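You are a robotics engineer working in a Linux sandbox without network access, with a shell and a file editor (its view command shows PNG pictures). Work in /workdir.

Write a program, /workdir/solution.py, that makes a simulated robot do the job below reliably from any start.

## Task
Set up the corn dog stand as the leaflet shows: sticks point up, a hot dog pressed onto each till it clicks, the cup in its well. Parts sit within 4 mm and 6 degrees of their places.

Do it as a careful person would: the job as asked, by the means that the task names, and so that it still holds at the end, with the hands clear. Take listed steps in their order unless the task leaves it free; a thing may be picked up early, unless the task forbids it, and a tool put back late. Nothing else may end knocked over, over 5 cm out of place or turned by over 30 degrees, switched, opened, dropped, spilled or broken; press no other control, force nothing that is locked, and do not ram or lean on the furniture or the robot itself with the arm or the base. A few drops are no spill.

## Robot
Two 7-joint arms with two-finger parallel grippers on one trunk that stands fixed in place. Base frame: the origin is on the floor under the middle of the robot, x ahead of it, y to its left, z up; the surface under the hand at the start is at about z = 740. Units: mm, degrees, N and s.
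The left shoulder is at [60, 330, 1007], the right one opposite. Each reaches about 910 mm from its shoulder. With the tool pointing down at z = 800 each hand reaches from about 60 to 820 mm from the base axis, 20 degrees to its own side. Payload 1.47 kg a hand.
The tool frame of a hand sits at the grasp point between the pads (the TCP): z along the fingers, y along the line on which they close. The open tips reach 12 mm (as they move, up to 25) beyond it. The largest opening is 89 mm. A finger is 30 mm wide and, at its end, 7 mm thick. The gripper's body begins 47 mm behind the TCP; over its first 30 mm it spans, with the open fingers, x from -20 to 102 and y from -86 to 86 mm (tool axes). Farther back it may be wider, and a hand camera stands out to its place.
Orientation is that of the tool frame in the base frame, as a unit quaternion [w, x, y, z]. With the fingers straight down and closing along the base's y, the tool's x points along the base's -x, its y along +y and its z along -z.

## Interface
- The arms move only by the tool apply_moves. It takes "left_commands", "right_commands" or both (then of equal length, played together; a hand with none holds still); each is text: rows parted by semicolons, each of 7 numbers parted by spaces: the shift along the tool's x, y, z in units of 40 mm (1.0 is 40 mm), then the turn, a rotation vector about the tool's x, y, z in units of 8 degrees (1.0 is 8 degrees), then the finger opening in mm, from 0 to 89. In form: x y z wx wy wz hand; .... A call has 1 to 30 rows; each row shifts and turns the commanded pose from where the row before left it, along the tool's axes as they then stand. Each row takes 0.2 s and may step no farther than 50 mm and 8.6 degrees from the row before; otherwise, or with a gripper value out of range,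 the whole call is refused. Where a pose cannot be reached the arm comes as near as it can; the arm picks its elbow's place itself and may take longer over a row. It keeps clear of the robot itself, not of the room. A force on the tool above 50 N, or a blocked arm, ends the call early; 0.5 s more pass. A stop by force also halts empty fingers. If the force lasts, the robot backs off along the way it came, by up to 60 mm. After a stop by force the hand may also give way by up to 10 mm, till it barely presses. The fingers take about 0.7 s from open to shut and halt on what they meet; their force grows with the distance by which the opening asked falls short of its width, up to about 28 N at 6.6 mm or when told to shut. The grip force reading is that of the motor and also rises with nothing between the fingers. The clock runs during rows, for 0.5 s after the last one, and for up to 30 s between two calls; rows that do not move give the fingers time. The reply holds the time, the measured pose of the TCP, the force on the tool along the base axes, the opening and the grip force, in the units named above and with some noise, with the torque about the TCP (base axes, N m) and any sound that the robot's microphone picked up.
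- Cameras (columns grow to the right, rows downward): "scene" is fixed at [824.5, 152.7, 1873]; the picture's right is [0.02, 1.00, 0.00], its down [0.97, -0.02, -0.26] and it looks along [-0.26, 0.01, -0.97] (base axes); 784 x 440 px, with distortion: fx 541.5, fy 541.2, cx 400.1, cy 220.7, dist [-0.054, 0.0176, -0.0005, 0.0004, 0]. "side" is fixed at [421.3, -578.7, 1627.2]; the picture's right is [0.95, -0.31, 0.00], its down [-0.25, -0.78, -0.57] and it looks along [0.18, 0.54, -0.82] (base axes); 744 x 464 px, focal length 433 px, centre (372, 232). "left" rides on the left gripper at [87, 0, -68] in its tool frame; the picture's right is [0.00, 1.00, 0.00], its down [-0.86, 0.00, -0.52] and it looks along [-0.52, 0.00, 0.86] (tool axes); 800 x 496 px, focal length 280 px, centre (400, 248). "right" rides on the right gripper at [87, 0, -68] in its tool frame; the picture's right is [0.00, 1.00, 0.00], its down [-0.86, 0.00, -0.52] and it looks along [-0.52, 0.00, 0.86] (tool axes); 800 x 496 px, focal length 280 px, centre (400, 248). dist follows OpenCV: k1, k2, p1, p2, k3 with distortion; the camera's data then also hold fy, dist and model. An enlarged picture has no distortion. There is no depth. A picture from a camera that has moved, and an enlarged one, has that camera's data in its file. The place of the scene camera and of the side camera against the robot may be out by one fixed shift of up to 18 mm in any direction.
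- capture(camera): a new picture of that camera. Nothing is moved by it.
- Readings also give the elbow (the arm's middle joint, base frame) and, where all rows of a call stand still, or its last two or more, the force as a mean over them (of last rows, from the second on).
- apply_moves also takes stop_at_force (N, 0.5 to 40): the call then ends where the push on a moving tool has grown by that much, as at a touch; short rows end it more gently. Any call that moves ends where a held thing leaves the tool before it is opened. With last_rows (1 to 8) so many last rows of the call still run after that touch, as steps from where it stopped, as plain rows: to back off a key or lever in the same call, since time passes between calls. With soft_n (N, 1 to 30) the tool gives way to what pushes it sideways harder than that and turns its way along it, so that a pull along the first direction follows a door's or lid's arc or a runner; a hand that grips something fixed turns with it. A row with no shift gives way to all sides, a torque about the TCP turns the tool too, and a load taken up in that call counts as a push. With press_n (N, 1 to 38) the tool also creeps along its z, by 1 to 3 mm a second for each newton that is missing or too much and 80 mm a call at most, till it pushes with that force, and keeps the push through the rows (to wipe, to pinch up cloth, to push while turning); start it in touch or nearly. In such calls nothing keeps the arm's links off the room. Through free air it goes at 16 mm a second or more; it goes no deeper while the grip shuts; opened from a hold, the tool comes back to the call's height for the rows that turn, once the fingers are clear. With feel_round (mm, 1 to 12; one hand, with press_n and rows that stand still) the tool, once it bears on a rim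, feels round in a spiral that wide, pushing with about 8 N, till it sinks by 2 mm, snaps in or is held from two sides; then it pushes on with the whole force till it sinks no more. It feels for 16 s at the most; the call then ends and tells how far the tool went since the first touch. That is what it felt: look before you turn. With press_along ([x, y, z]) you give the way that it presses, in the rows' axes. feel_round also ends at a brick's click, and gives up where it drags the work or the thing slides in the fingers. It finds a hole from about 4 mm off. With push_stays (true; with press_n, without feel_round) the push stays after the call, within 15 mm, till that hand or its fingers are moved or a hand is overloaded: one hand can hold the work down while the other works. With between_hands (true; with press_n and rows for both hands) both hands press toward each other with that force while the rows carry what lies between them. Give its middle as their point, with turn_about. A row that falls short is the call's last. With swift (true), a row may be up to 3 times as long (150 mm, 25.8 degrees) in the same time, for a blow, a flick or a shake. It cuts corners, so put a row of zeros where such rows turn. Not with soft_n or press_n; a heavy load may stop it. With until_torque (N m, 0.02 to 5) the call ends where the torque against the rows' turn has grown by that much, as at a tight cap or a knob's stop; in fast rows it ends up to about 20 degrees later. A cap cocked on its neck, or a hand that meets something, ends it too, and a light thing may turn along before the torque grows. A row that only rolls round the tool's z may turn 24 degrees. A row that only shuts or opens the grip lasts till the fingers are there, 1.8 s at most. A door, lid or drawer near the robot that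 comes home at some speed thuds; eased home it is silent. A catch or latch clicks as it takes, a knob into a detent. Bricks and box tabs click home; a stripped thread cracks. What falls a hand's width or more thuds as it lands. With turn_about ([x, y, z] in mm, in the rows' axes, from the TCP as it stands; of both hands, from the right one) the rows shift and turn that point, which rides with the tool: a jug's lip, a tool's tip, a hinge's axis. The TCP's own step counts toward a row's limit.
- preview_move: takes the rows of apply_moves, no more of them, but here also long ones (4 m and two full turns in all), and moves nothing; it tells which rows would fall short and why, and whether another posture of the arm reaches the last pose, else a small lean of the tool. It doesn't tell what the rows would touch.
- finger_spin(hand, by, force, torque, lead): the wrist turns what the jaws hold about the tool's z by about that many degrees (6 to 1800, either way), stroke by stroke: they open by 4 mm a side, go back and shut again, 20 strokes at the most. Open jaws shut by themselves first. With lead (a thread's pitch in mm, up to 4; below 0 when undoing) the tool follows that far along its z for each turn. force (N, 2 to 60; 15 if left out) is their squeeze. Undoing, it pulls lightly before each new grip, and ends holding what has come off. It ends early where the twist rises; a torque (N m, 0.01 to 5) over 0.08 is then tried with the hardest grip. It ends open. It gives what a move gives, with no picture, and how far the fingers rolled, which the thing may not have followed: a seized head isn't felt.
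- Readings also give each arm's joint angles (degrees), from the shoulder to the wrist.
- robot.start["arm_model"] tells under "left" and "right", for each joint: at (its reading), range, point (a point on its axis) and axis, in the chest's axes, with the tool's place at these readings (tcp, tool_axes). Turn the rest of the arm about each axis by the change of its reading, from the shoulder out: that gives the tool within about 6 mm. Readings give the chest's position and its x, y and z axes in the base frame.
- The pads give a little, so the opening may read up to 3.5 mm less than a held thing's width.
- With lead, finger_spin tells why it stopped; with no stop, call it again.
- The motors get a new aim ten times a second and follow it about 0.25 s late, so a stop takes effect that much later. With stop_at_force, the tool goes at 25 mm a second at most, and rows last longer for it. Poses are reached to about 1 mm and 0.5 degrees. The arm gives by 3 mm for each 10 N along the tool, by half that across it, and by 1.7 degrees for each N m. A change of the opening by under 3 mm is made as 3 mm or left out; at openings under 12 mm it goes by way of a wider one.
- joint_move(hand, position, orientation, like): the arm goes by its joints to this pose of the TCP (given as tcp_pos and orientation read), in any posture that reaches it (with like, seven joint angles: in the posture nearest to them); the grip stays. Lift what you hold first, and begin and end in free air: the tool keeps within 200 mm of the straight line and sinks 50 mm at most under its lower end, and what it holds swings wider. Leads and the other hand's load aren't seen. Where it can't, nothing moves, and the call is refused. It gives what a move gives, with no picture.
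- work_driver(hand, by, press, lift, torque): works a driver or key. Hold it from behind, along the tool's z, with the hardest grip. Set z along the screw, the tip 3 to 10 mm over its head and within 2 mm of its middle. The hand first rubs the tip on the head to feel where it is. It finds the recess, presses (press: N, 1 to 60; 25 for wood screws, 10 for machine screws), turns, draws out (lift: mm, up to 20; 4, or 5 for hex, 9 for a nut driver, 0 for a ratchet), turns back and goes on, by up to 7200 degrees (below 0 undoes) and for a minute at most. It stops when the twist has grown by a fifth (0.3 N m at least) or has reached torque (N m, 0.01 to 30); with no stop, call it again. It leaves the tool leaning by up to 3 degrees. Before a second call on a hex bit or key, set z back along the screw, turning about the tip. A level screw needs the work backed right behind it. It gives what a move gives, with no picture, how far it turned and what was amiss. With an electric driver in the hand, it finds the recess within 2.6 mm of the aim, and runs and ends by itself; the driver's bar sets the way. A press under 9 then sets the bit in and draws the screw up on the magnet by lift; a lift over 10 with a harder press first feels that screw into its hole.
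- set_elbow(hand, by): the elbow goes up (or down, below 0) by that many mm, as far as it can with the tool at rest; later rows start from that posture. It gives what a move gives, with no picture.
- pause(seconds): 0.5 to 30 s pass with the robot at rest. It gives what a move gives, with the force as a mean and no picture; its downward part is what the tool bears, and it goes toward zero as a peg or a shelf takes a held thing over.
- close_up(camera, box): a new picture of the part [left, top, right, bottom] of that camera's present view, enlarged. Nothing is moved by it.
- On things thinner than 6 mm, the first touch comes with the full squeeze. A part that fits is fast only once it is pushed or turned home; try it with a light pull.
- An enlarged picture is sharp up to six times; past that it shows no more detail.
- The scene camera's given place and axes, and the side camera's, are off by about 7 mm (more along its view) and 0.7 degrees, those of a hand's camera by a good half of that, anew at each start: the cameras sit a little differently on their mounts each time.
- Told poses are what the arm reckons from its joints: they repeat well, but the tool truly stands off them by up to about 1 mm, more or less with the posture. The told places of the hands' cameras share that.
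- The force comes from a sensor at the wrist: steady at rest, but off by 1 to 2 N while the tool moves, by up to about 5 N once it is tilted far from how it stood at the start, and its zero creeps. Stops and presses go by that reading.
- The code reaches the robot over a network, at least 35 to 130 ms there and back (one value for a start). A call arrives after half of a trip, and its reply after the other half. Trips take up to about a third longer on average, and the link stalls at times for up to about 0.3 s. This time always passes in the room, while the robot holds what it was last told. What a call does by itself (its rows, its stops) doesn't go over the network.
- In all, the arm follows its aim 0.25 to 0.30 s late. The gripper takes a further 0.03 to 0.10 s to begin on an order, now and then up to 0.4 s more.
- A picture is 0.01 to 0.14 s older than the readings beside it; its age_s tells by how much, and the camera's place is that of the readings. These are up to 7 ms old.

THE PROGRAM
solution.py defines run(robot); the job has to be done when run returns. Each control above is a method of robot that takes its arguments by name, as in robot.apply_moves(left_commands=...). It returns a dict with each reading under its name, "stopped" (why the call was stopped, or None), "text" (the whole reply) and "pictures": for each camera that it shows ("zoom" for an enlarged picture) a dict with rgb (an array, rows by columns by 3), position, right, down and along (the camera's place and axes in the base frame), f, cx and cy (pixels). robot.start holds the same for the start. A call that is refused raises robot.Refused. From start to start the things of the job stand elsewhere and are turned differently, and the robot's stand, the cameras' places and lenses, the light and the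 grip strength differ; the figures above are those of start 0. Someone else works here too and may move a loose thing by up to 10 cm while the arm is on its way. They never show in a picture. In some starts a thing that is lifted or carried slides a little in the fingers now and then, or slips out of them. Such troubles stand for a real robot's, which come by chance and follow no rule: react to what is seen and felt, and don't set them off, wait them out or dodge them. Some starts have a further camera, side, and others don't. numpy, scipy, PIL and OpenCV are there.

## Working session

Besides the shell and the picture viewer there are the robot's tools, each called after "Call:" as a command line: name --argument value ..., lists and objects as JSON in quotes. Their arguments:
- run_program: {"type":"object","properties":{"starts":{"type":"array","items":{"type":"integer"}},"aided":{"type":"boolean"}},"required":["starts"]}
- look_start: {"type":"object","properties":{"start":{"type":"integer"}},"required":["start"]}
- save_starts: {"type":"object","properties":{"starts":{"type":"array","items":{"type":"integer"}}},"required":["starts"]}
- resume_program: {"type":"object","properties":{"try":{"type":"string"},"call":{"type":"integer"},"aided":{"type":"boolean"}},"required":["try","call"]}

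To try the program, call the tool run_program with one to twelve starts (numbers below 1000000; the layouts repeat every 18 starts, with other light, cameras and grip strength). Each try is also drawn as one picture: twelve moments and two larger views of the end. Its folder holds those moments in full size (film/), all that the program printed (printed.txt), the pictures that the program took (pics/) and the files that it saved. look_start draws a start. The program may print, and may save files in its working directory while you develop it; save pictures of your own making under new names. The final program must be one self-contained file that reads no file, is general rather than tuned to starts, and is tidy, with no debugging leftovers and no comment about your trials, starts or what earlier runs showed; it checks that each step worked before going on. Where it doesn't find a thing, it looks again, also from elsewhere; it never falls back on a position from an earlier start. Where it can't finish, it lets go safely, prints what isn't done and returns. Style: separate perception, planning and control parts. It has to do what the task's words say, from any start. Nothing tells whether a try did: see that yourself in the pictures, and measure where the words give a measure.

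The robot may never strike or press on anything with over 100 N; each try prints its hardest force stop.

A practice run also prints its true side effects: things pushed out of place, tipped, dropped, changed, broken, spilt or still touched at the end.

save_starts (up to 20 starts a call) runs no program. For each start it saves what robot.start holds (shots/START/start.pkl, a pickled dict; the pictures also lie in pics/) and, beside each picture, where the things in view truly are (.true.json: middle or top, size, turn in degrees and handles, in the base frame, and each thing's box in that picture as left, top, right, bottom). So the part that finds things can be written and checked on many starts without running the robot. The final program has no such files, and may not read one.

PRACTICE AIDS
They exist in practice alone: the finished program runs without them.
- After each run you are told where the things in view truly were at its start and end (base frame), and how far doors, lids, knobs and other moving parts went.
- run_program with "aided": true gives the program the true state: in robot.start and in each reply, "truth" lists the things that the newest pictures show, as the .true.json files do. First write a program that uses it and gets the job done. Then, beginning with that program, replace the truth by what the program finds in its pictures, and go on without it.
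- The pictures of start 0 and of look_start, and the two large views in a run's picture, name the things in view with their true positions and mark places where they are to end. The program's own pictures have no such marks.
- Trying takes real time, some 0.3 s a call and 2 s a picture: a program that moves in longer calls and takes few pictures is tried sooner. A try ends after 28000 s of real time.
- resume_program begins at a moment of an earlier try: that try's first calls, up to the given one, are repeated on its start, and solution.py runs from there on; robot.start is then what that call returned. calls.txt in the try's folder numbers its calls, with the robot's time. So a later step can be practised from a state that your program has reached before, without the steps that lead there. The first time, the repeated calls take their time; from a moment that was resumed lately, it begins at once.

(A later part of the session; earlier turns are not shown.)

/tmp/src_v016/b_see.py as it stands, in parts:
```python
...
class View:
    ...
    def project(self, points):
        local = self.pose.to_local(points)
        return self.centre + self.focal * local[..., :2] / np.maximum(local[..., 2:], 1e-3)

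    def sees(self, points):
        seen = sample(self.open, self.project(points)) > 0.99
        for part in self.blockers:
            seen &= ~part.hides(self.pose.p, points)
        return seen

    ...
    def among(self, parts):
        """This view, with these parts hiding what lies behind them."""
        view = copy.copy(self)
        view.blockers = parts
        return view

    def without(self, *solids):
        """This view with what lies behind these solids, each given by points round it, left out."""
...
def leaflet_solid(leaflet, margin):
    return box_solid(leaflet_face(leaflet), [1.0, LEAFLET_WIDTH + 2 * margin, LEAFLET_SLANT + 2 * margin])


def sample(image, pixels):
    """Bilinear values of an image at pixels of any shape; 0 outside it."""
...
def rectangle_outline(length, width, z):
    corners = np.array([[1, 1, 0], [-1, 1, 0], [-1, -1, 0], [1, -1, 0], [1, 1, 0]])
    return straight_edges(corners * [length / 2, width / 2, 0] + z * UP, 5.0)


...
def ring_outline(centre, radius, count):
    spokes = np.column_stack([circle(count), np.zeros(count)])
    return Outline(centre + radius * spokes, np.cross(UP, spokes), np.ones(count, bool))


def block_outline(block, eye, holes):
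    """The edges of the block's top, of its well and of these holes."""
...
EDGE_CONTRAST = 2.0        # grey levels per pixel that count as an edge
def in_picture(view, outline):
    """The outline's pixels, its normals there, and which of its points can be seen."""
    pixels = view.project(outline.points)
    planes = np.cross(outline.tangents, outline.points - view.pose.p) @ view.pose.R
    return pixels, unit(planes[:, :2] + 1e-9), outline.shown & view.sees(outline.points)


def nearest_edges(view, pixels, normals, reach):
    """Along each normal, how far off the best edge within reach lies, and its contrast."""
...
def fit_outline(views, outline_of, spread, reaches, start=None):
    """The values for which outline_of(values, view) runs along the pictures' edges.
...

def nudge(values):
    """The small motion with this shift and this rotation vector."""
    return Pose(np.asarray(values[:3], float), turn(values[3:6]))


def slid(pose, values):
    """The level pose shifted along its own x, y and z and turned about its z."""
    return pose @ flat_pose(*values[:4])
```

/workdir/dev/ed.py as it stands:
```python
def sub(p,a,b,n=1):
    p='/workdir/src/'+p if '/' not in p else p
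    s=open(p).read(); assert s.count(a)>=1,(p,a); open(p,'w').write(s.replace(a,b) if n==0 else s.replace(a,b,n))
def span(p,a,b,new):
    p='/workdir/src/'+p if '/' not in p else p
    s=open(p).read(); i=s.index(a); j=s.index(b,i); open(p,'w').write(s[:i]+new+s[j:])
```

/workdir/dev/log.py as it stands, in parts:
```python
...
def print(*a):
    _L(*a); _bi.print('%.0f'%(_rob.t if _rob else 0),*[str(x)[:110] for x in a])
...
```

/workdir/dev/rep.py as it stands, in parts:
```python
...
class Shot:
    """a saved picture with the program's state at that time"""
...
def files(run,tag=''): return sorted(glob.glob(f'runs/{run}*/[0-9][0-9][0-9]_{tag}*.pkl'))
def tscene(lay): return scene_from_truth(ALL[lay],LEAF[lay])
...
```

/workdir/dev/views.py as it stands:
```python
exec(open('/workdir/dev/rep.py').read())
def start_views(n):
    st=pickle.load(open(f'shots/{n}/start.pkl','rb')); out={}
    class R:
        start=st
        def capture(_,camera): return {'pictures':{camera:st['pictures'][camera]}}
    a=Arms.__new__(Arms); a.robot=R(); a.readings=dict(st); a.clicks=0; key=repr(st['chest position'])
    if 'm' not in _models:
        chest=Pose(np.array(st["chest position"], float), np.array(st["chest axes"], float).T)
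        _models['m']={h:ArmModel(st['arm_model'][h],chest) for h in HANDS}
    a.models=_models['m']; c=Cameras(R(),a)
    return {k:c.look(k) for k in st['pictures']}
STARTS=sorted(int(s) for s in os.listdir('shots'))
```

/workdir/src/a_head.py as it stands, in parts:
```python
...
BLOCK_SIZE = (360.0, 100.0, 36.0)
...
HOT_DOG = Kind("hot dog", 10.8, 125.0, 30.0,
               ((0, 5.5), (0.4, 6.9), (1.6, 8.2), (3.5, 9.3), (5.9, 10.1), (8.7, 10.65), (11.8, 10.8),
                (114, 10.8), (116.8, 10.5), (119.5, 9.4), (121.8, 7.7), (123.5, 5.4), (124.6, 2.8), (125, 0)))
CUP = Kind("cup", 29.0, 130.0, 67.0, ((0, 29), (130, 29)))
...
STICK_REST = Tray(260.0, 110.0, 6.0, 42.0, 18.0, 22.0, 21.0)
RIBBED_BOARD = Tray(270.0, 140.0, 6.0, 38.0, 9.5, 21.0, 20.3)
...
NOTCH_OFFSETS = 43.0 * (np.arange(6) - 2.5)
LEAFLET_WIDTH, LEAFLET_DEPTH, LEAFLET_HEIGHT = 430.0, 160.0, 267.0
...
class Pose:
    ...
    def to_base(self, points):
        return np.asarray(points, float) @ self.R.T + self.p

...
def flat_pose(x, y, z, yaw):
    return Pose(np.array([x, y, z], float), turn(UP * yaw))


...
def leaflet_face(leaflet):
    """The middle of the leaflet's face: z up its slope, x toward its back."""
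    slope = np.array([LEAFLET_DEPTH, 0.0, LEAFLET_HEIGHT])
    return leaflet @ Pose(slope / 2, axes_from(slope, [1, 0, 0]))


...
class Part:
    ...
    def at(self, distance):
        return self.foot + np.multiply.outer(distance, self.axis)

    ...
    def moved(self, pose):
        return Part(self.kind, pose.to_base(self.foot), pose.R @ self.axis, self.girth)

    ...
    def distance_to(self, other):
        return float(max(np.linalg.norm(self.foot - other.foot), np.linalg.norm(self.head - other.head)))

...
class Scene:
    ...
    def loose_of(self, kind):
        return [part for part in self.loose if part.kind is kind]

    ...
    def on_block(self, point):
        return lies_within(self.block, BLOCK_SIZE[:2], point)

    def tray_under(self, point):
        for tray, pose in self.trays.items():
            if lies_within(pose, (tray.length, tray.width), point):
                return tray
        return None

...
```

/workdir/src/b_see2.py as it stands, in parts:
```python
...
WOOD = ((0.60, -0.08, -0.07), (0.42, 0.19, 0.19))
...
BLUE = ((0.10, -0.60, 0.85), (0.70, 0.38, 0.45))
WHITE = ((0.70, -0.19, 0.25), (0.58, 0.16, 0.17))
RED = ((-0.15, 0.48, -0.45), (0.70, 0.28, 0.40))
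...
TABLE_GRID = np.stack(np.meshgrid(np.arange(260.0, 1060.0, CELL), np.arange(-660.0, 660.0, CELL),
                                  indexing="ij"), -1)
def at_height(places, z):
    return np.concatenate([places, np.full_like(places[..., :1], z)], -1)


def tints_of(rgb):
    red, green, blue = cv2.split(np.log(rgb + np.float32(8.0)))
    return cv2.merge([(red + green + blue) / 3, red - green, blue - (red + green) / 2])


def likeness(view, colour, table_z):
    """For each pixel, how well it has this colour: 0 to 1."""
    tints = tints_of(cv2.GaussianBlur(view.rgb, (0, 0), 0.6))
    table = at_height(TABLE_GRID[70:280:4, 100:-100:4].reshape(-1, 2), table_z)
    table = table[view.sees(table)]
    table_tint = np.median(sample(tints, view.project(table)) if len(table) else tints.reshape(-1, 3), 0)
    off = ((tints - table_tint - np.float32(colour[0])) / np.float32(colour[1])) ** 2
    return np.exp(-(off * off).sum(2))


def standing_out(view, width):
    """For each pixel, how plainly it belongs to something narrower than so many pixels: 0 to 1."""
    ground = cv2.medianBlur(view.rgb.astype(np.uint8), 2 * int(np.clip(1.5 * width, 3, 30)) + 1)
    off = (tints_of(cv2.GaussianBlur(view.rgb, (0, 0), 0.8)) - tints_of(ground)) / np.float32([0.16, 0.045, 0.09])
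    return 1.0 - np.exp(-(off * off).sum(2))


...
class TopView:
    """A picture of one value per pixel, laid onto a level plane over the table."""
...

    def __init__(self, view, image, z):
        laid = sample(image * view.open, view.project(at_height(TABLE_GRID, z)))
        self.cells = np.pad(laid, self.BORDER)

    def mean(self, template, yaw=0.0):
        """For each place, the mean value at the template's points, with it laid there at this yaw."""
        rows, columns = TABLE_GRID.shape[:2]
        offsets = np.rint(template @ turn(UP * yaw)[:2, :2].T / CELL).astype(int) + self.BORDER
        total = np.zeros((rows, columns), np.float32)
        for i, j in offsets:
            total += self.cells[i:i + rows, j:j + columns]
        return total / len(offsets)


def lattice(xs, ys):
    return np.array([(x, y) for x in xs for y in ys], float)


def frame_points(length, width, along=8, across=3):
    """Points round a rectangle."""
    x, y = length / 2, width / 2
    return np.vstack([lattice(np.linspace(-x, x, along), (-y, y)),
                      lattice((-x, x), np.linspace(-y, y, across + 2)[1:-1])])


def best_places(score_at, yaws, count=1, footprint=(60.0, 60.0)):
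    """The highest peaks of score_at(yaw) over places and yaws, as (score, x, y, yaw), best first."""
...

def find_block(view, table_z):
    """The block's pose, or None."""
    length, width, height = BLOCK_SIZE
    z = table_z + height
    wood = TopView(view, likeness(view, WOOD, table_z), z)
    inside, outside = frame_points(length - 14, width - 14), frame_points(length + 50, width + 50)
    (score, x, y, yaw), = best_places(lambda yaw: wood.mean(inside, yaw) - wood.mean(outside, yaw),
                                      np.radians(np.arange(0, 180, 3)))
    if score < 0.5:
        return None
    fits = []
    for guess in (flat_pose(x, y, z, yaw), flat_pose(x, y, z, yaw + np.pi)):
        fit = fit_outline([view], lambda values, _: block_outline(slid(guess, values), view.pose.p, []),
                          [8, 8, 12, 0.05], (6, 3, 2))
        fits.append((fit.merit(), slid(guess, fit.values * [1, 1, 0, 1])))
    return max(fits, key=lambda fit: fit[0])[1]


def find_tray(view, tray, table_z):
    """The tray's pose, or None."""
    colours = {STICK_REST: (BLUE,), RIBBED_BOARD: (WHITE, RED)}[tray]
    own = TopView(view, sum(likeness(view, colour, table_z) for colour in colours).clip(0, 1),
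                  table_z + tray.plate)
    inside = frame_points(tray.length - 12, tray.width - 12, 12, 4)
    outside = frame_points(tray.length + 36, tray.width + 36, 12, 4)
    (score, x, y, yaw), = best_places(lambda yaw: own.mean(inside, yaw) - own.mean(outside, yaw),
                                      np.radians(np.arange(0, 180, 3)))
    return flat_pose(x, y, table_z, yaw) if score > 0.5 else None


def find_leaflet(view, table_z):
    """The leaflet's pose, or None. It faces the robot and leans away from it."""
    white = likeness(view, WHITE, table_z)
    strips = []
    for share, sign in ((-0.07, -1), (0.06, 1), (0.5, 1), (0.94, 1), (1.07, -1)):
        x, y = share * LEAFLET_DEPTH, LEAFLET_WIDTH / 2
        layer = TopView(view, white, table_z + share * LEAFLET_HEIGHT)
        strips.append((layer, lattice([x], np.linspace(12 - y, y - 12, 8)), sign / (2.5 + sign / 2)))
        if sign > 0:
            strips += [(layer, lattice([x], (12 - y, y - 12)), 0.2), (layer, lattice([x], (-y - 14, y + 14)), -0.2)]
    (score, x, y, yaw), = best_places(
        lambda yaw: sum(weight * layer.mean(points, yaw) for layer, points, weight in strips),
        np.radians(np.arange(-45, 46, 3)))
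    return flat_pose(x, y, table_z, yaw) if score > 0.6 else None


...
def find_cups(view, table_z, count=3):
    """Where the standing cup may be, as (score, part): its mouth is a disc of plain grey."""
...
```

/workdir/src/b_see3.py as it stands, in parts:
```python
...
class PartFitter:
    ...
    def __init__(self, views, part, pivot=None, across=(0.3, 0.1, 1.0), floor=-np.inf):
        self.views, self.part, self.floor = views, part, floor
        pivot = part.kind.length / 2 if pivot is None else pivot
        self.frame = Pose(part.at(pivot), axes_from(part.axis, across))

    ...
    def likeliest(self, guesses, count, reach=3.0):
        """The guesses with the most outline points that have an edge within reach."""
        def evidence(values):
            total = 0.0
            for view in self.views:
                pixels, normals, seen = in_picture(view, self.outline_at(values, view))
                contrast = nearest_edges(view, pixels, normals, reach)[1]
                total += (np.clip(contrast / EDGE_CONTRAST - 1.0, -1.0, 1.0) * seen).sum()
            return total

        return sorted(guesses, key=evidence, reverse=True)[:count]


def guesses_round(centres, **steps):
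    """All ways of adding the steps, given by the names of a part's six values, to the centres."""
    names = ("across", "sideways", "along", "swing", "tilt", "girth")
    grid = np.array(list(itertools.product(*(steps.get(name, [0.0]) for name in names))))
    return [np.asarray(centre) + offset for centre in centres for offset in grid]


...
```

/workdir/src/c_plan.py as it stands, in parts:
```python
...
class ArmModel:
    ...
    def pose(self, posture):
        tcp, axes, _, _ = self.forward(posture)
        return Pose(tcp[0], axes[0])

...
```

View /tmp/m.png

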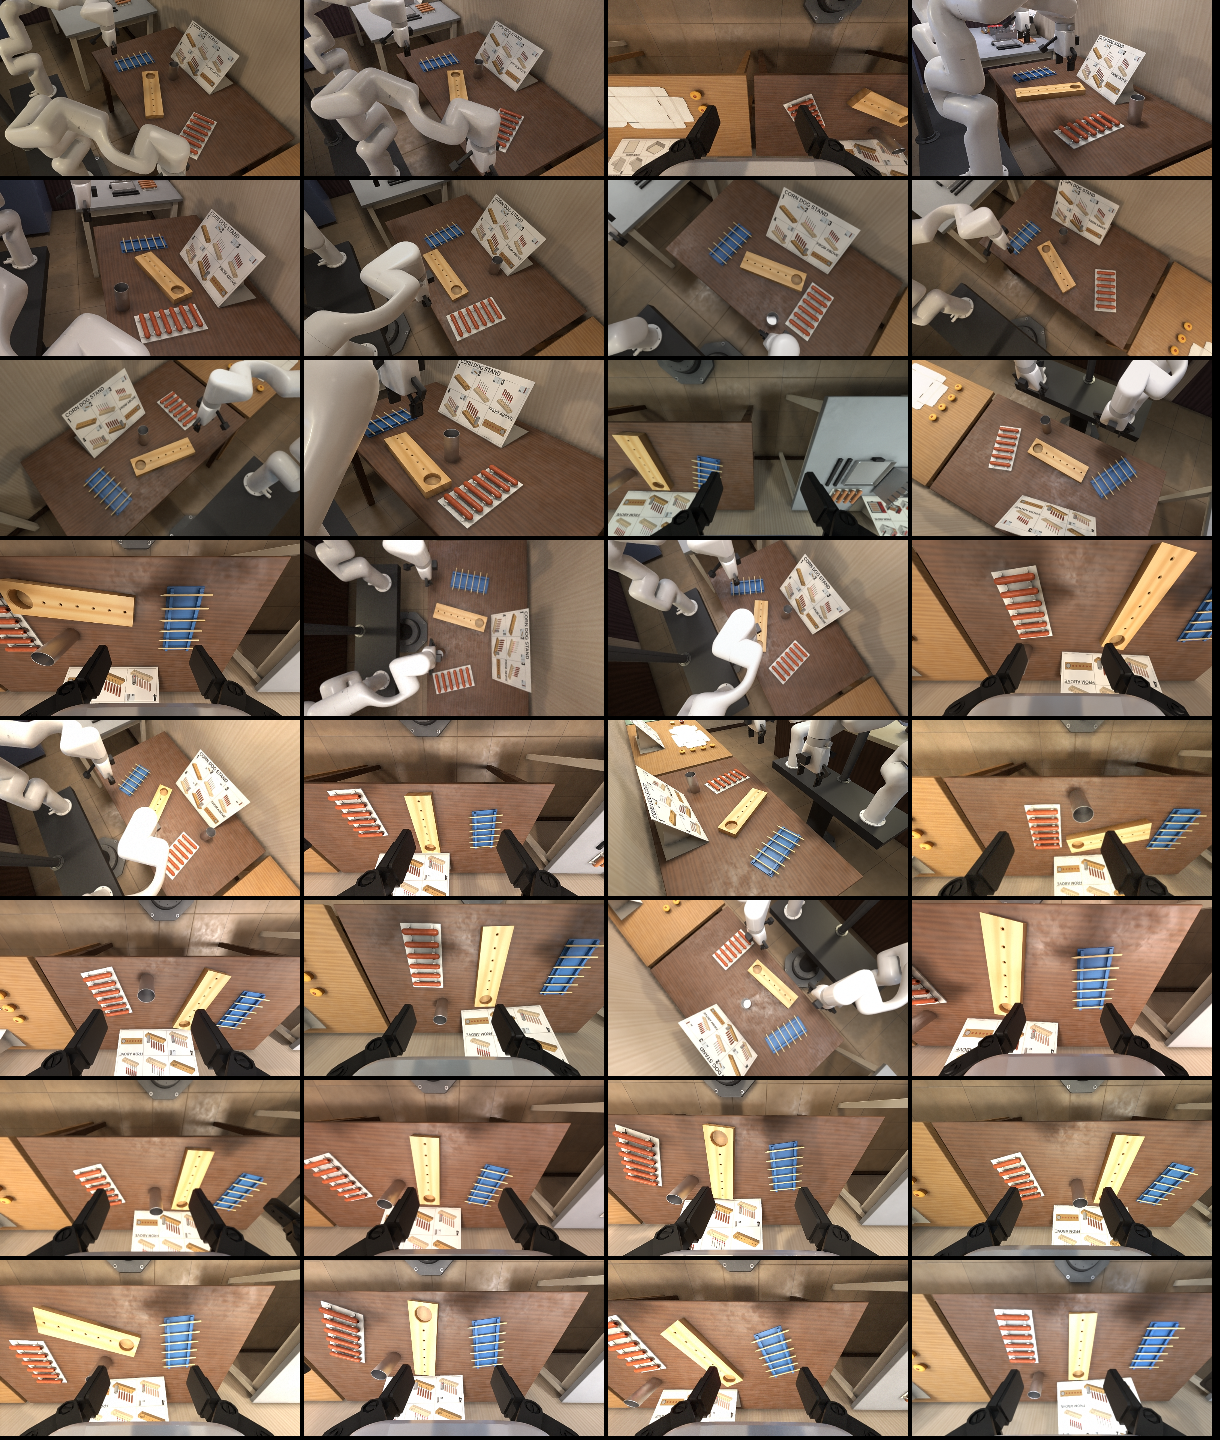

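```bash
cd /workdir && cat > dev/bench.py <<'E'
# usage: bench.py what part(0/1)   what: block trays leaflet cup
exec(open('/workdir/dev/views.py').read())
what=sys.argv[1].split(','); part=int(sys.argv[2])
def cases():
    for n in STARTS[part::2]:
        for k,v in start_views(n).items(): yield '%d_%s'%(n,k),n%18,v
    for f in sorted(files('01[3-9]','calibrate')+files('0[2-9]','calibrate')+files('01[3-9]','overviews')+files('0[2-9]','overviews'))[part::2]:
        if int(f.split('/')[2][:3])<16:
            s=Shot('',f); yield f[5:-4],s.lay,s.view
res={}
def note(w,name,vis,ok,found,extra=''):
    r=res.setdefault(w,[0,0,0,0])
    if vis>0.85: r[0]+=1; r[1]+=ok
    elif vis>0.6: r[3]+=ok
    if found and not ok: r[2]+=1
    if (vis>0.85 and not ok) or (found and not ok): print(w,name,'vis %.2f'%vis,'FALSE' if found else 'miss',extra,flush=True)
for name,lay,v in cases():
    sc=tscene(lay); vm=v.without(leaflet_solid(sc.leaflet,5.0)); va=vm.among(sc.loose_of(CUP))
    if 'block' in what:
        vis=va.sees(rectangle_outline(360,100,0).moved(sc.block).points).mean(); b=find_block(vm,740.)
        note('block',name,vis,bool(b and np.linalg.norm(b.p-sc.block.p)<45 and abs(b.R[:,0]@sc.block.R[:,0])>0.99),b,b and b.p-sc.block.p)
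    if 'trays' in what:
        for t in (STICK_REST,RIBBED_BOARD):
            T=sc.trays[t]; vis=va.sees(rectangle_outline(t.length,t.width,6).moved(T).points).mean(); b=find_tray(vm,t,740.)
            note('tray%d'%t.width,name,vis,bool(b and np.linalg.norm(b.p-T.p)<45 and abs(b.R[:,0]@T.R[:,0])>0.98),b,b and b.p-T.p)
    if 'leaflet' in what:
        F=leaflet_face(sc.leaflet); vis=v.sees(F.to_base(lattice(np.linspace(-210,210,9),np.linspace(-150,150,7))@[[0,1,0],[0,0,1]])).mean(); b=find_leaflet(v,740.)
        note('leaflet',name,vis,bool(b and np.linalg.norm(b.p-sc.leaflet.p)<50 and abs(b.R[:,0]@sc.leaflet.R[:,0])>0.98),b,b and b.p-sc.leaflet.p)
    if 'cup' in what:
        c=sc.loose_of(CUP)[0]; vis=v.sees(ring_outline(c.head,37,20).points).mean(); vv=v.without(leaflet_solid(sc.leaflet,-15.0))
        L=[(s,k) for s,k in find_cups(vv,740.,5) if s>0.4 and not sc.on_block(k.foot) and not sc.tray_under(k.foot)]
        note('cup',name,vis,any(k.distance_to(c)<45 for s,k in L),False,[(round(s,2),k.foot[:2]) for s,k in L])
print({k:'visible %d found %d false %d partly %d'%tuple(v) for k,v in res.items()})
E
cat > dev/bench.sh <<'E'
#!/bin/bash
cd /workdir; export OMP_NUM_THREADS=1; python dev/bench.py $1 0 > /tmp/b0 2>&1 & python dev/bench.py $1 1 > /tmp/b1 2>&1; wait; tail -qn1 /tmp/b0 /tmp/b1
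E
chmod +x dev/bench.sh; time dev/bench.sh block,trays,leaflet,cup
```

```text
{'block': 'visible 325 found 315 false 12 partly 59', 'tray110': 'visible 206 found 205 false 2 partly 51', 'tray140': 'visible 204 found 202 false 11 partly 72', 'leaflet': 'visible 137 found 136 false 55 partly 18', 'cup': 'visible 223 found 173 false 0 partly 13'}
{'block': 'visible 310 found 295 false 4 partly 59', 'tray110': 'visible 206 found 202 false 6 partly 67', 'tray140': 'visible 172 found 171 false 5 partly 86', 'leaflet': 'visible 124 found 123 false 71 partly 14', 'cup': 'visible 208 found 183 false 0 partly 26'}
real	8m34.028s
user	15m44.594s
sys	0m16.942s
```

```bash
cd /workdir && cat /tmp/b0 /tmp/b1 > /tmp/ball; grep "^block" /tmp/ball | cut -c1-90 | awk '{print $2,$4,$5,$6,$7,$8,$9}' | tr '\n' ';' | cut -c1-1900; echo; grep "^tray" /tmp/ball | awk '{print $1,$2,$4,$5,$6,$7,$8}' | tr '\n' ';' | cut -c1-1700; echo; grep "^leaflet" /tmp/ball | grep "scene\|side" | awk '{print $2,$4,$5,$6,$7,$8}' | tr '\n' ';'; echo;  grep "^leaflet" /tmp/ball | awk '{print $4}' | sort | cut -c1-3 | uniq -c | tr '\n' ';'; echo; grep "^cup" /tmp/ball | awk '{print $2}' | tr '\n' ' '
```

```text
4_right 0.77 FALSE [-132. -4.7 0. ];202_right 0.56 FALSE [ -23.4 -694.9 0.;216_scene 0.73 FALSE [100.2 -16. 0. ];216_right 0.62 FALSE [ 13.7 -690. 0.;218_right 0.89 miss None   ;256_right 0.52 FALSE [ 52.9 -714.5 0.;260_scene 0.52 FALSE [ 7. 167.5 0.;274_right 0.52 FALSE [ 49. -697.2 0.;290_right 0.74 FALSE [69.4 6. 0. ];296_scene 0.42 FALSE [ 77.7 -677.5 0.;298_right 0.81 FALSE [ 55.6 -15.7 0.;015_start26/002_calibrate 0.93 miss None   ;015_start26/009_calibrate 0.91 miss None   ;015_start27/005_calibrate 0.77 FALSE [-45.1 -19.5 0. ];015_start27/015_calibrate 0.91 miss None   ;016_start38/011_calibrate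 0.93 miss None   ;016_start38/013_calibrate 0.92 miss None   ;019_start104/004_calibrate 0.90 miss None   ;019_start104/006_calibrate 1.00 miss None   ;019_start106/001_overviews 1.00 miss None   ;019_start106/003_overviews 1.00 miss None   ;019_start106/007_overviews 0.20 FALSE [ -79.6 -671. 0.;1_left 1.00 miss None   ;7_left 1.00 miss None   ;209_left 1.00 miss None   ;253_left 0.65 FALSE [-44.6 142.8 0. ];277_left 1.00 miss None   ;297_left 0.85 miss None   ;015_start26/003_calibrate 0.89 miss None   ;015_start26/005_calibrate 0.94 miss None   ;015_start27/014_calibrate 0.91 miss None   ;016_start38/012_calibrate 0.82 FALSE [-146.8 -527.8 0. ];016_start48/004_calibrate 0.82 FALSE [32.6 43.5 0. ];019_start104/001_overviews 1.00 miss None   ;019_start104/003_calibrate 0.94 miss None   ;019_start104/005_calibrate 1.00 miss None   ;019_start104/010_overviews 1.00 miss None   ;019_start104/012_overviews 1.00 miss None   ;019_start106/010_calibrate 0.00 FALSE [ -55.7 -690.4 0.;019_start106/012_overviews 1.00 miss None   ;019_start106/014_overviews 1.00 miss None   ;

tray110 206_right 0.75 FALSE [ 40. -27.8;tray140 214_side 0.89 FALSE [ 19.7 -47.;tray140 244_scene 0.59 FALSE [ -67.3 -105.8;tray110 296_side 0.89 miss None  ;tray140 015_start22/011_calibrate 0.00 FALSE [375.5 274.5 0.;tray140 015_start25/013_calibrate 0.46 FALSE [254. 414.3 0.;tray140 015_start27/015_calibrate 0.00 FALSE [345. 292.2 0.;tray140 016_start37/005_calibrate 0.15 FALSE [291.5 417.5 0.;tray140 016_start46/005_calibrate 0.54 FALSE [356.7 124.2 0.;tray140 017_start54/004_calibrate 0.00 FALSE [417.3 350. 0.;tray110 018_start51/005_calibrate 0.79 FALSE [-4.8 50. 0.;tray140 018_start54/004_calibrate 0.00 FALSE [421.3 350. 0.;tray140 019_start103/011_calibrate 0.22 FALSE [418.5 228.7 0.;tray140 019_start105/014_calibrate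 0.69 FALSE [-53.5 -18.8 0.;tray140 019_start106/013_overviews 0.87 miss None  ;tray110 201_side 1.00 miss None  ;tray140 221_side 0.62 FALSE [-79.7 37.5 0.;tray110 251_side 0.86 miss None  ;tray110 291_side 1.00 FALSE [ 3.2 47.7;tray140 015_start18/013_calibrate 0.42 FALSE [-68.7 -10. 0.;tray110 015_start25/012_calibrate 0.72 FALSE [ 54. -14.5;tray110 015_start27/002_calibrate 0.64 FALSE [70.2 30.5 0.;tray110 015_start33/002_calibrate 0.64 FALSE [75.2 22. 0.;tray110 016_start37/004_calibrate 0.89 miss None  ;tray110 016_start41/002_calibrate 0.61 FALSE [88. 39. 0.];tray110 017_start51/005_calibrate 0.79 FALSE [-4.8 52. 0.;tray140 017_start54/005_calibrate 0.59 FALSE [ 63.3 -38.;tray140 018_start54/005_calibrate 0.59 FALSE [ 65.3 -38.;tray140 019_start105/015_calibrate 0.54 FALSE [ 82.5 -14.8;tray140 019_start106/002_overviews 0.86 miss None  ;

2_side 0.84 FALSE [148.5 88. 0.;201_side 0.98 FALSE [129. 170.5 0.;
      2 0.0;      7 0.1;     25 0.2;     57 0.3;     26 0.4;      5 0.5;      3 0.8;      1 0.9;
4_right 12_side 14_side 202_right 210_side 212_scene 214_side 220_right 228_side 230_scene 230_right 230_side 232_side 236_side 238_right 246_side 248_right 256_right 264_side 266_scene 266_right 266_side 274_right 284_scene 284_right 284_side 286_side 015_start32/001_overviews 015_start33/003_calibrate 015_start34/003_calibrate 015_start34/005_calibrate 015_start34/011_calibrate 016_start48/003_calibrate 016_start48/012_calibrate 017_start50/013_overviews 017_start51/004_calibrate 017_start52/012_calibrate 018_start50/001_overviews 018_start50/010_overviews 018_start51/003_calibrate 018_start51/012_calibrate 018_start51/014_calibrate 018_start52/003_calibrate 019_start101/003_calibrate 019_start102/003_calibrate 019_start104/002_overviews 019_start104/011_overviews 019_start104/013_overviews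 019_start105/004_calibrate 019_start106/003_overviews 11_right 15_left 203_right 219_side 231_left 267_left 291_right 015_start21/003_calibrate 015_start22/010_calibrate 015_start32/009_overviews 015_start33/004_calibrate 017_start50/001_overviews 017_start50/014_overviews 017_start51/003_calibrate 017_start51/012_calibrate 017_start51/014_calibrate 017_start52/003_calibrate 018_start50/009_overviews 018_start51/004_calibrate 018_start52/012_calibrate 019_start101/002_calibrate 019_start105/003_calibrate 019_start105/015_calibrate 019_start106/006_overviews 019_start106/014_overviews 
```

```bash
cd /workdir && python - <<'E'
exec(open('/workdir/dev/ed.py').read())
span('b_see2.py','def likeness(','def standing_out','''def unclipped(rgb, tint):
    """The picture, with what its overexposed channels would read if the pixel had this tint."""
    brightness, red, blue = tint
    expected = np.exp(np.float32([red / 2, -red / 2, blue]))
    clipped, scales = rgb > 249.0, (rgb + np.float32(8.0)) / expected
    scale = np.where(clipped, 0.0, scales).sum(2) / np.maximum((~clipped).sum(2), 1)
    if tint[2] > 0.0:      # only what is white is ever overexposed in all of them
        scale = np.where(clipped.all(2), scales.max(2), scale)
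    return np.where(clipped, np.maximum(rgb, scale[..., None] * expected - 8.0), rgb).astype(np.float32)


def likeness(view, colour, table_z):
    """For each pixel, how well it has this colour: 0 to 1."""
    rgb = cv2.GaussianBlur(view.rgb, (0, 0), 0.6)
    table = at_height(TABLE_GRID[70:280:4, 100:-100:4].reshape(-1, 2), table_z)
    table = table[view.sees(table)]
    table_rgb = sample(rgb, view.project(table)) if len(table) else rgb.reshape(-1, 3)
    tint = np.median(tints_of(table_rgb[None])[0], 0) + np.float32(colour[0])
    off = ((tints_of(unclipped(rgb, tint)) - tint) / np.float32(colour[1])) ** 2
    return np.exp(-(off * off).sum(2))


''')
E
cat > /tmp/t.py <<'E'
exec(open('/workdir/dev/views.py').read())
import collections
D=collections.defaultdict(list)
def cases():
    for n in STARTS:
        for k,v in start_views(n).items(): yield n%18,v
    for f in files('01[6-9]','calibrate')[::2]:
        s=Shot('',f); yield s.lay,s.view
for lay,v in cases():
    sc=tscene(lay); v=v.without(leaflet_solid(sc.leaflet,5.0)).among(sc.loose_of(CUP))
    table = at_height(TABLE_GRID[70:280:4, 100:-100:4].reshape(-1, 2), 740); table=table[v.sees(table)]
    if len(table)<300: continue
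    rgb=cv2.GaussianBlur(v.rgb,(0,0),0.6); T=np.median(tints_of(sample(rgb,v.project(table))[None])[0],0)
    tb=T[0]>4.85
    D['table'].append((np.array([T]),tb))
    B=sc.trays[RIBBED_BOARD]
    for name,col,pts in (('wood',WOOD,sc.block.to_base(at_height(lattice(np.linspace(-160,90,12),(-35,-20,20,35)),0))),
                         ('red',RED,np.vstack([p.at(np.linspace(25,100,8)) for p in sc.loose_of(HOT_DOG)])),
                         ('white',WHITE,B.to_base(at_height(lattice((-128,128),np.linspace(-20,20,10)),6))),
                         ('blue',BLUE,sc.trays[STICK_REST].to_base(at_height(lattice(NOTCH_OFFSETS[:-1]+21,np.linspace(-25,25,5)),6)))):
        pts=pts[v.sees(pts)]
        if len(pts)>15 and v.pose.p[2]<1300:
            px=sample(rgb,v.project(pts))[None]; t=T+np.float32(col[0]); D[name].append((np.median(tints_of(unclipped(px,t))[0]-T,0)[None] if name!='wood' else tints_of(unclipped(px,t))[0]-T,tb))
np.set_printoptions(precision=2)
for k,L in D.items():
    for b in (0,1):
        A=np.vstack([a for a,t in L if t==b]); print(k,'bright' if b else 'normal',len(A),[np.percentile(A[:,i],[1,10,50,90,99]) for i in range(3)])
E
OMP_NUM_THREADS=1 python /tmp/t.py
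```

```text
table normal 592 [array([4.28, 4.41, 4.58, 4.73, 4.82]), array([0.18, 0.23, 0.28, 0.32, 0.36]), array([-0.51, -0.44, -0.38, -0.3 , -0.24])]
table bright 14 [array([4.86, 4.86, 4.89, 4.95, 4.97]), array([0.21, 0.22, 0.26, 0.29, 0.32]), array([-0.4 , -0.39, -0.36, -0.28, -0.25])]
wood normal 15298 [array([0.02, 0.45, 0.66, 0.74, 0.8 ]), array([-0.24, -0.12, -0.06, -0.01,  0.04]), array([-0.27, -0.19, -0.1 , -0.02,  0.12])]
wood bright 474 [array([0.22, 0.54, 0.66, 0.76, 0.82]), array([-0.11, -0.1 , -0.08, -0.06,  0.02]), array([-0.25, -0.1 , -0.07, -0.06, -0.02])]
red normal 254 [array([-0.39, -0.19,  0.09,  0.22,  0.31]), array([-0.07,  0.3 ,  0.38,  0.42,  0.47]), array([-0.5 , -0.42, -0.34, -0.22,  0.16])]
red bright 11 [array([-0.03, -0.01,  0.12,  0.21,  0.25]), array([0.24, 0.3 , 0.36, 0.5 , 0.52]), array([-0.45, -0.43, -0.33, -0.24, -0.24])]
white normal 175 [array([-0.1 ,  0.21,  0.44,  0.62,  0.87]), array([-0.24, -0.18,  0.04,  0.08,  0.33]), array([-0.26, -0.05,  0.02,  0.24,  0.3 ])]
white bright 8 [array([0.19, 0.29, 0.42, 0.55, 0.69]), array([-0.25, -0.11,  0.01,  0.05,  0.06]), array([-0.04, -0.01,  0.02,  0.17,  0.32])]
blue normal 232 [array([-0.13,  0.08,  0.17,  0.34,  0.56]), array([-0.73, -0.7 , -0.64, -0.26, -0.19]), array([0.2 , 0.35, 0.89, 0.95, 0.99])]
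blue bright 11 [array([0.07, 0.1 , 0.15, 0.19, 0.2 ]), array([-0.71, -0.7 , -0.65, -0.6 , -0.57]), array([0.76, 0.81, 0.86, 0.91, 0.92])]
```

```bash
cd /workdir && python - <<'E'
exec(open('/workdir/dev/ed.py').read())
span('b_see2.py','    def __init__(self, view, image, z):','    def mean(','''    def __init__(self, view, image, z, unseen=0.0):
        laid = sample((image - np.float32(unseen)) * view.open, view.project(at_height(TABLE_GRID, z)))
        self.cells = np.pad(laid, self.BORDER) + np.float32(unseen)

''')
span('b_see2.py','def find_block(','def find_tray(','''def find_block(view, table_z):
    """The block's pose, or None."""
    length, width, height = BLOCK_SIZE
    z = table_z + height
    wood = TopView(view, likeness(view, WOOD, table_z), z, 0.5)
    inside, outside = frame_points(length - 14, width - 14), frame_points(length + 50, width + 50)
    peaks = best_places(lambda yaw: wood.mean(inside, yaw) - wood.mean(outside, yaw),
                        np.radians(np.arange(0, 180, 3)), 2, (length / 2, width / 2))
    found = [settle_block(view, flat_pose(x, y, z, yaw + way))
             for score, x, y, yaw in peaks if score > 0.25 for way in (0.0, np.pi)]
    merit, block = max(found, key=lambda pair: pair[0], default=(0, None))
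    globals()['DBG']=(round(peaks[0][0],2),merit)
    return block if merit > 60 else None


def settle_block(view, guess):
    """How well the block's edges are seen near this guess, and its pose; shadows may mislead the guess lengthways."""
    def outline_of(values, _):
        return block_outline(slid(guess, values), view.pose.p, [])

    square = fit_outline([view], outline_of, [0.1, 8, 0.1, 0.05], (8, 4)).values
    slides = [square + [along, 0.0, 0.0, 0.0] for along in np.arange(-140.0, 141.0, 5.0)]
    fit = fit_outline([view], outline_of, [50, 8, 12, 0.05], (6, 3, 2), *likeliest([view], outline_of, slides, 1, 5.0))
    return fit.merit(), slid(guess, fit.values * [1, 1, 0, 1])


''')
sub('b_see2.py','''                  table_z + tray.plate)
''','''                  table_z + tray.plate, 0.5)
''')
sub('b_see2.py','''    return flat_pose(x, y, table_z, yaw) if score > 0.5 else None''','''    globals()['DBG']=(round(score,2),)
    return flat_pose(x, y, table_z, yaw) if score > 0.5 else None''')
sub('b_see2.py','''    return flat_pose(x, y, table_z, yaw) if score > 0.6 else None''','''    globals()['DBG']=(round(score,2),)
    return flat_pose(x, y, table_z, yaw) if score > 0.6 else None''')
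sub('b_see2.py','TopView(view, white, table_z + share * LEAFLET_HEIGHT)','TopView(view, white, table_z + share * LEAFLET_HEIGHT, 0.5)')
sub('b_see.py','''def nudge(values):''','''def likeliest(views, outline_of, guesses, count, reach=3.0):
    """Of the guesses at the values, those with the most outline points that have an edge within reach."""
    def evidence(values):
        total = 0.0
        for view in views:
            pixels, normals, seen = in_picture(view, outline_of(values, view))
            contrast = nearest_edges(view, pixels, normals, reach)[1]
            total += (np.clip(contrast / EDGE_CONTRAST - 1.0, -1.0, 1.0) * seen).sum()
        return total

    return sorted(guesses, key=evidence, reverse=True)[:count]


def nudge(values):''')
span('b_see3.py','''        """The guesses with the most outline points''','def guesses_round','''        return likeliest(self.views, self.outline_at, guesses, count, reach)


''')
sub('/workdir/dev/bench.py','''    r=res.setdefault''','''    print('LOG',w,name,'%.2f'%vis,int(ok),int(bool(found)),*globals().get('DBG',()))
    r=res.setdefault''')
E
cat > dev/bsum.py <<'E'
import numpy as np,collections,sys
np.set_printoptions(precision=2,suppress=True,linewidth=200)
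R=collections.defaultdict(list)
for l in open('/tmp/b0').readlines()+open('/tmp/b1').readlines():
    w=l.split()
    if w[0]=='LOG': R[w[1]].append((w[2],float(w[3]),int(w[4]),int(w[5]),[float(x) for x in w[6:]]))
for k,L in R.items():
    for lo,hi in ((0.85,1.1),(0.6,0.85),(-1,0.6)):
        A=np.array([r[4] for r in L if lo<r[1]<=hi and r[2]])
        if len(A): print(k,'ok vis>',lo,len(A),np.percentile(A,[0,1,5,50],axis=0).T.tolist().__repr__()[:0],np.percentile(A,[0,1,5,50],axis=0).T.ravel())
    print(' FALSE',[(r[0],r[1],*r[4]) for r in L if r[3] and not r[2]][:14],sum(r[3] and not r[2] for r in L))
    print(' miss',[(r[0],r[1],*r[4]) for r in L if not r[3] and r[1]>0.85][:14])
E
timeout 575 dev/bench.sh block,trays,leaflet; python dev/bsum.py
```

```text
block ok vis> 0.85 546  [  0.48   0.55   0.6    0.87  67.   139.95 172.25 202.  ]
block ok vis> 0.6 121  [  0.38   0.45   0.49   0.68  85.    91.   106.   160.  ]
block ok vis> -1 26  [ 0.33  0.34  0.36  0.46 61.   62.25 66.75 93.5 ]
 FALSE [('8_scene', 0.43, 0.45, 63.0), ('14_side', 0.49, 0.53, 84.0), ('204_left', 0.44, 0.44, 62.0), ('204_side', 0.69, 0.6, 92.0), ('222_side', 0.99, 0.94, 134.0), ('230_left', 0.07, 0.27, 65.0), ('240_side', 0.66, 0.56, 79.0), ('242_scene', 0.71, 0.67, 61.0), ('242_side', 0.55, 0.56, 69.0), ('260_scene', 0.52, 0.56, 78.0), ('266_left', 0.56, 0.46, 65.0), ('276_scene', 0.62, 0.66, 96.0), ('278_scene', 0.79, 0.73, 98.0), ('296_scene', 0.42, 0.47, 63.0)] 27
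 miss [('1_left', 1.0, 0.29, 5.0), ('277_left', 1.0, 0.35, -58.0), ('018_start54/003_calibrate', 1.0, 0.65, -10.0)]
tray110 ok vis> 0.85 373  [0.51 0.53 0.57 0.83]
tray110 ok vis> 0.6 97  [0.5  0.5  0.51 0.62]
tray110 ok vis> -1 15  [0.51 0.51 0.51 0.54]
 FALSE [('291_side', 1.0, 0.52)] 1
 miss [('2_right', 0.88, 0.5), ('270_right', 0.96, 0.47), ('296_side', 0.89, 0.48), ('201_side', 1.0, 0.5), ('247_right', 0.86, 0.49), ('251_side', 0.86, 0.42), ('259_right', 1.0, 0.49), ('016_start37/004_calibrate', 0.89, 0.43), ('017_start55/004_calibrate', 0.99, 0.46), ('018_start55/004_calibrate', 0.99, 0.47)]
tray140 ok vis> 0.85 343  [0.56 0.69 0.73 0.89]
tray140 ok vis> 0.6 155  [0.5  0.52 0.55 0.67]
tray140 ok vis> -1 28  [0.5  0.5  0.5  0.54]
 FALSE [('214_side', 0.89, 0.78), ('015_start22/011_calibrate', 0.0, 0.55), ('015_start26/002_calibrate', 0.26, 0.5), ('016_start46/005_calibrate', 0.54, 0.63), ('017_start54/005_calibrate', 0.59, 0.51), ('018_start54/005_calibrate', 0.59, 0.51)] 6
 miss []
leaflet ok vis> 0.85 242  [0.76 0.87 0.94 1.31]
leaflet ok vis> 0.6 29  [0.77 0.78 0.83 1.02]
leaflet ok vis> -1 157  [0.6  0.6  0.61 0.68]
 FALSE [('212_left', 0.27, 0.69), ('230_left', 0.3, 0.63), ('234_left', 0.46, 0.66), ('240_left', 0.29, 0.67), ('254_right', 0.3, 0.7), ('284_left', 0.27, 0.63), ('292_right', 0.29, 0.66), ('9_right', 0.44, 0.65), ('11_left', 0.41, 0.65), ('17_left', 0.35, 0.61), ('205_left', 0.32, 0.61), ('217_right', 0.24, 0.73), ('221_left', 0.4, 0.62), ('223_right', 0.37, 0.61)] 24
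 miss []
```

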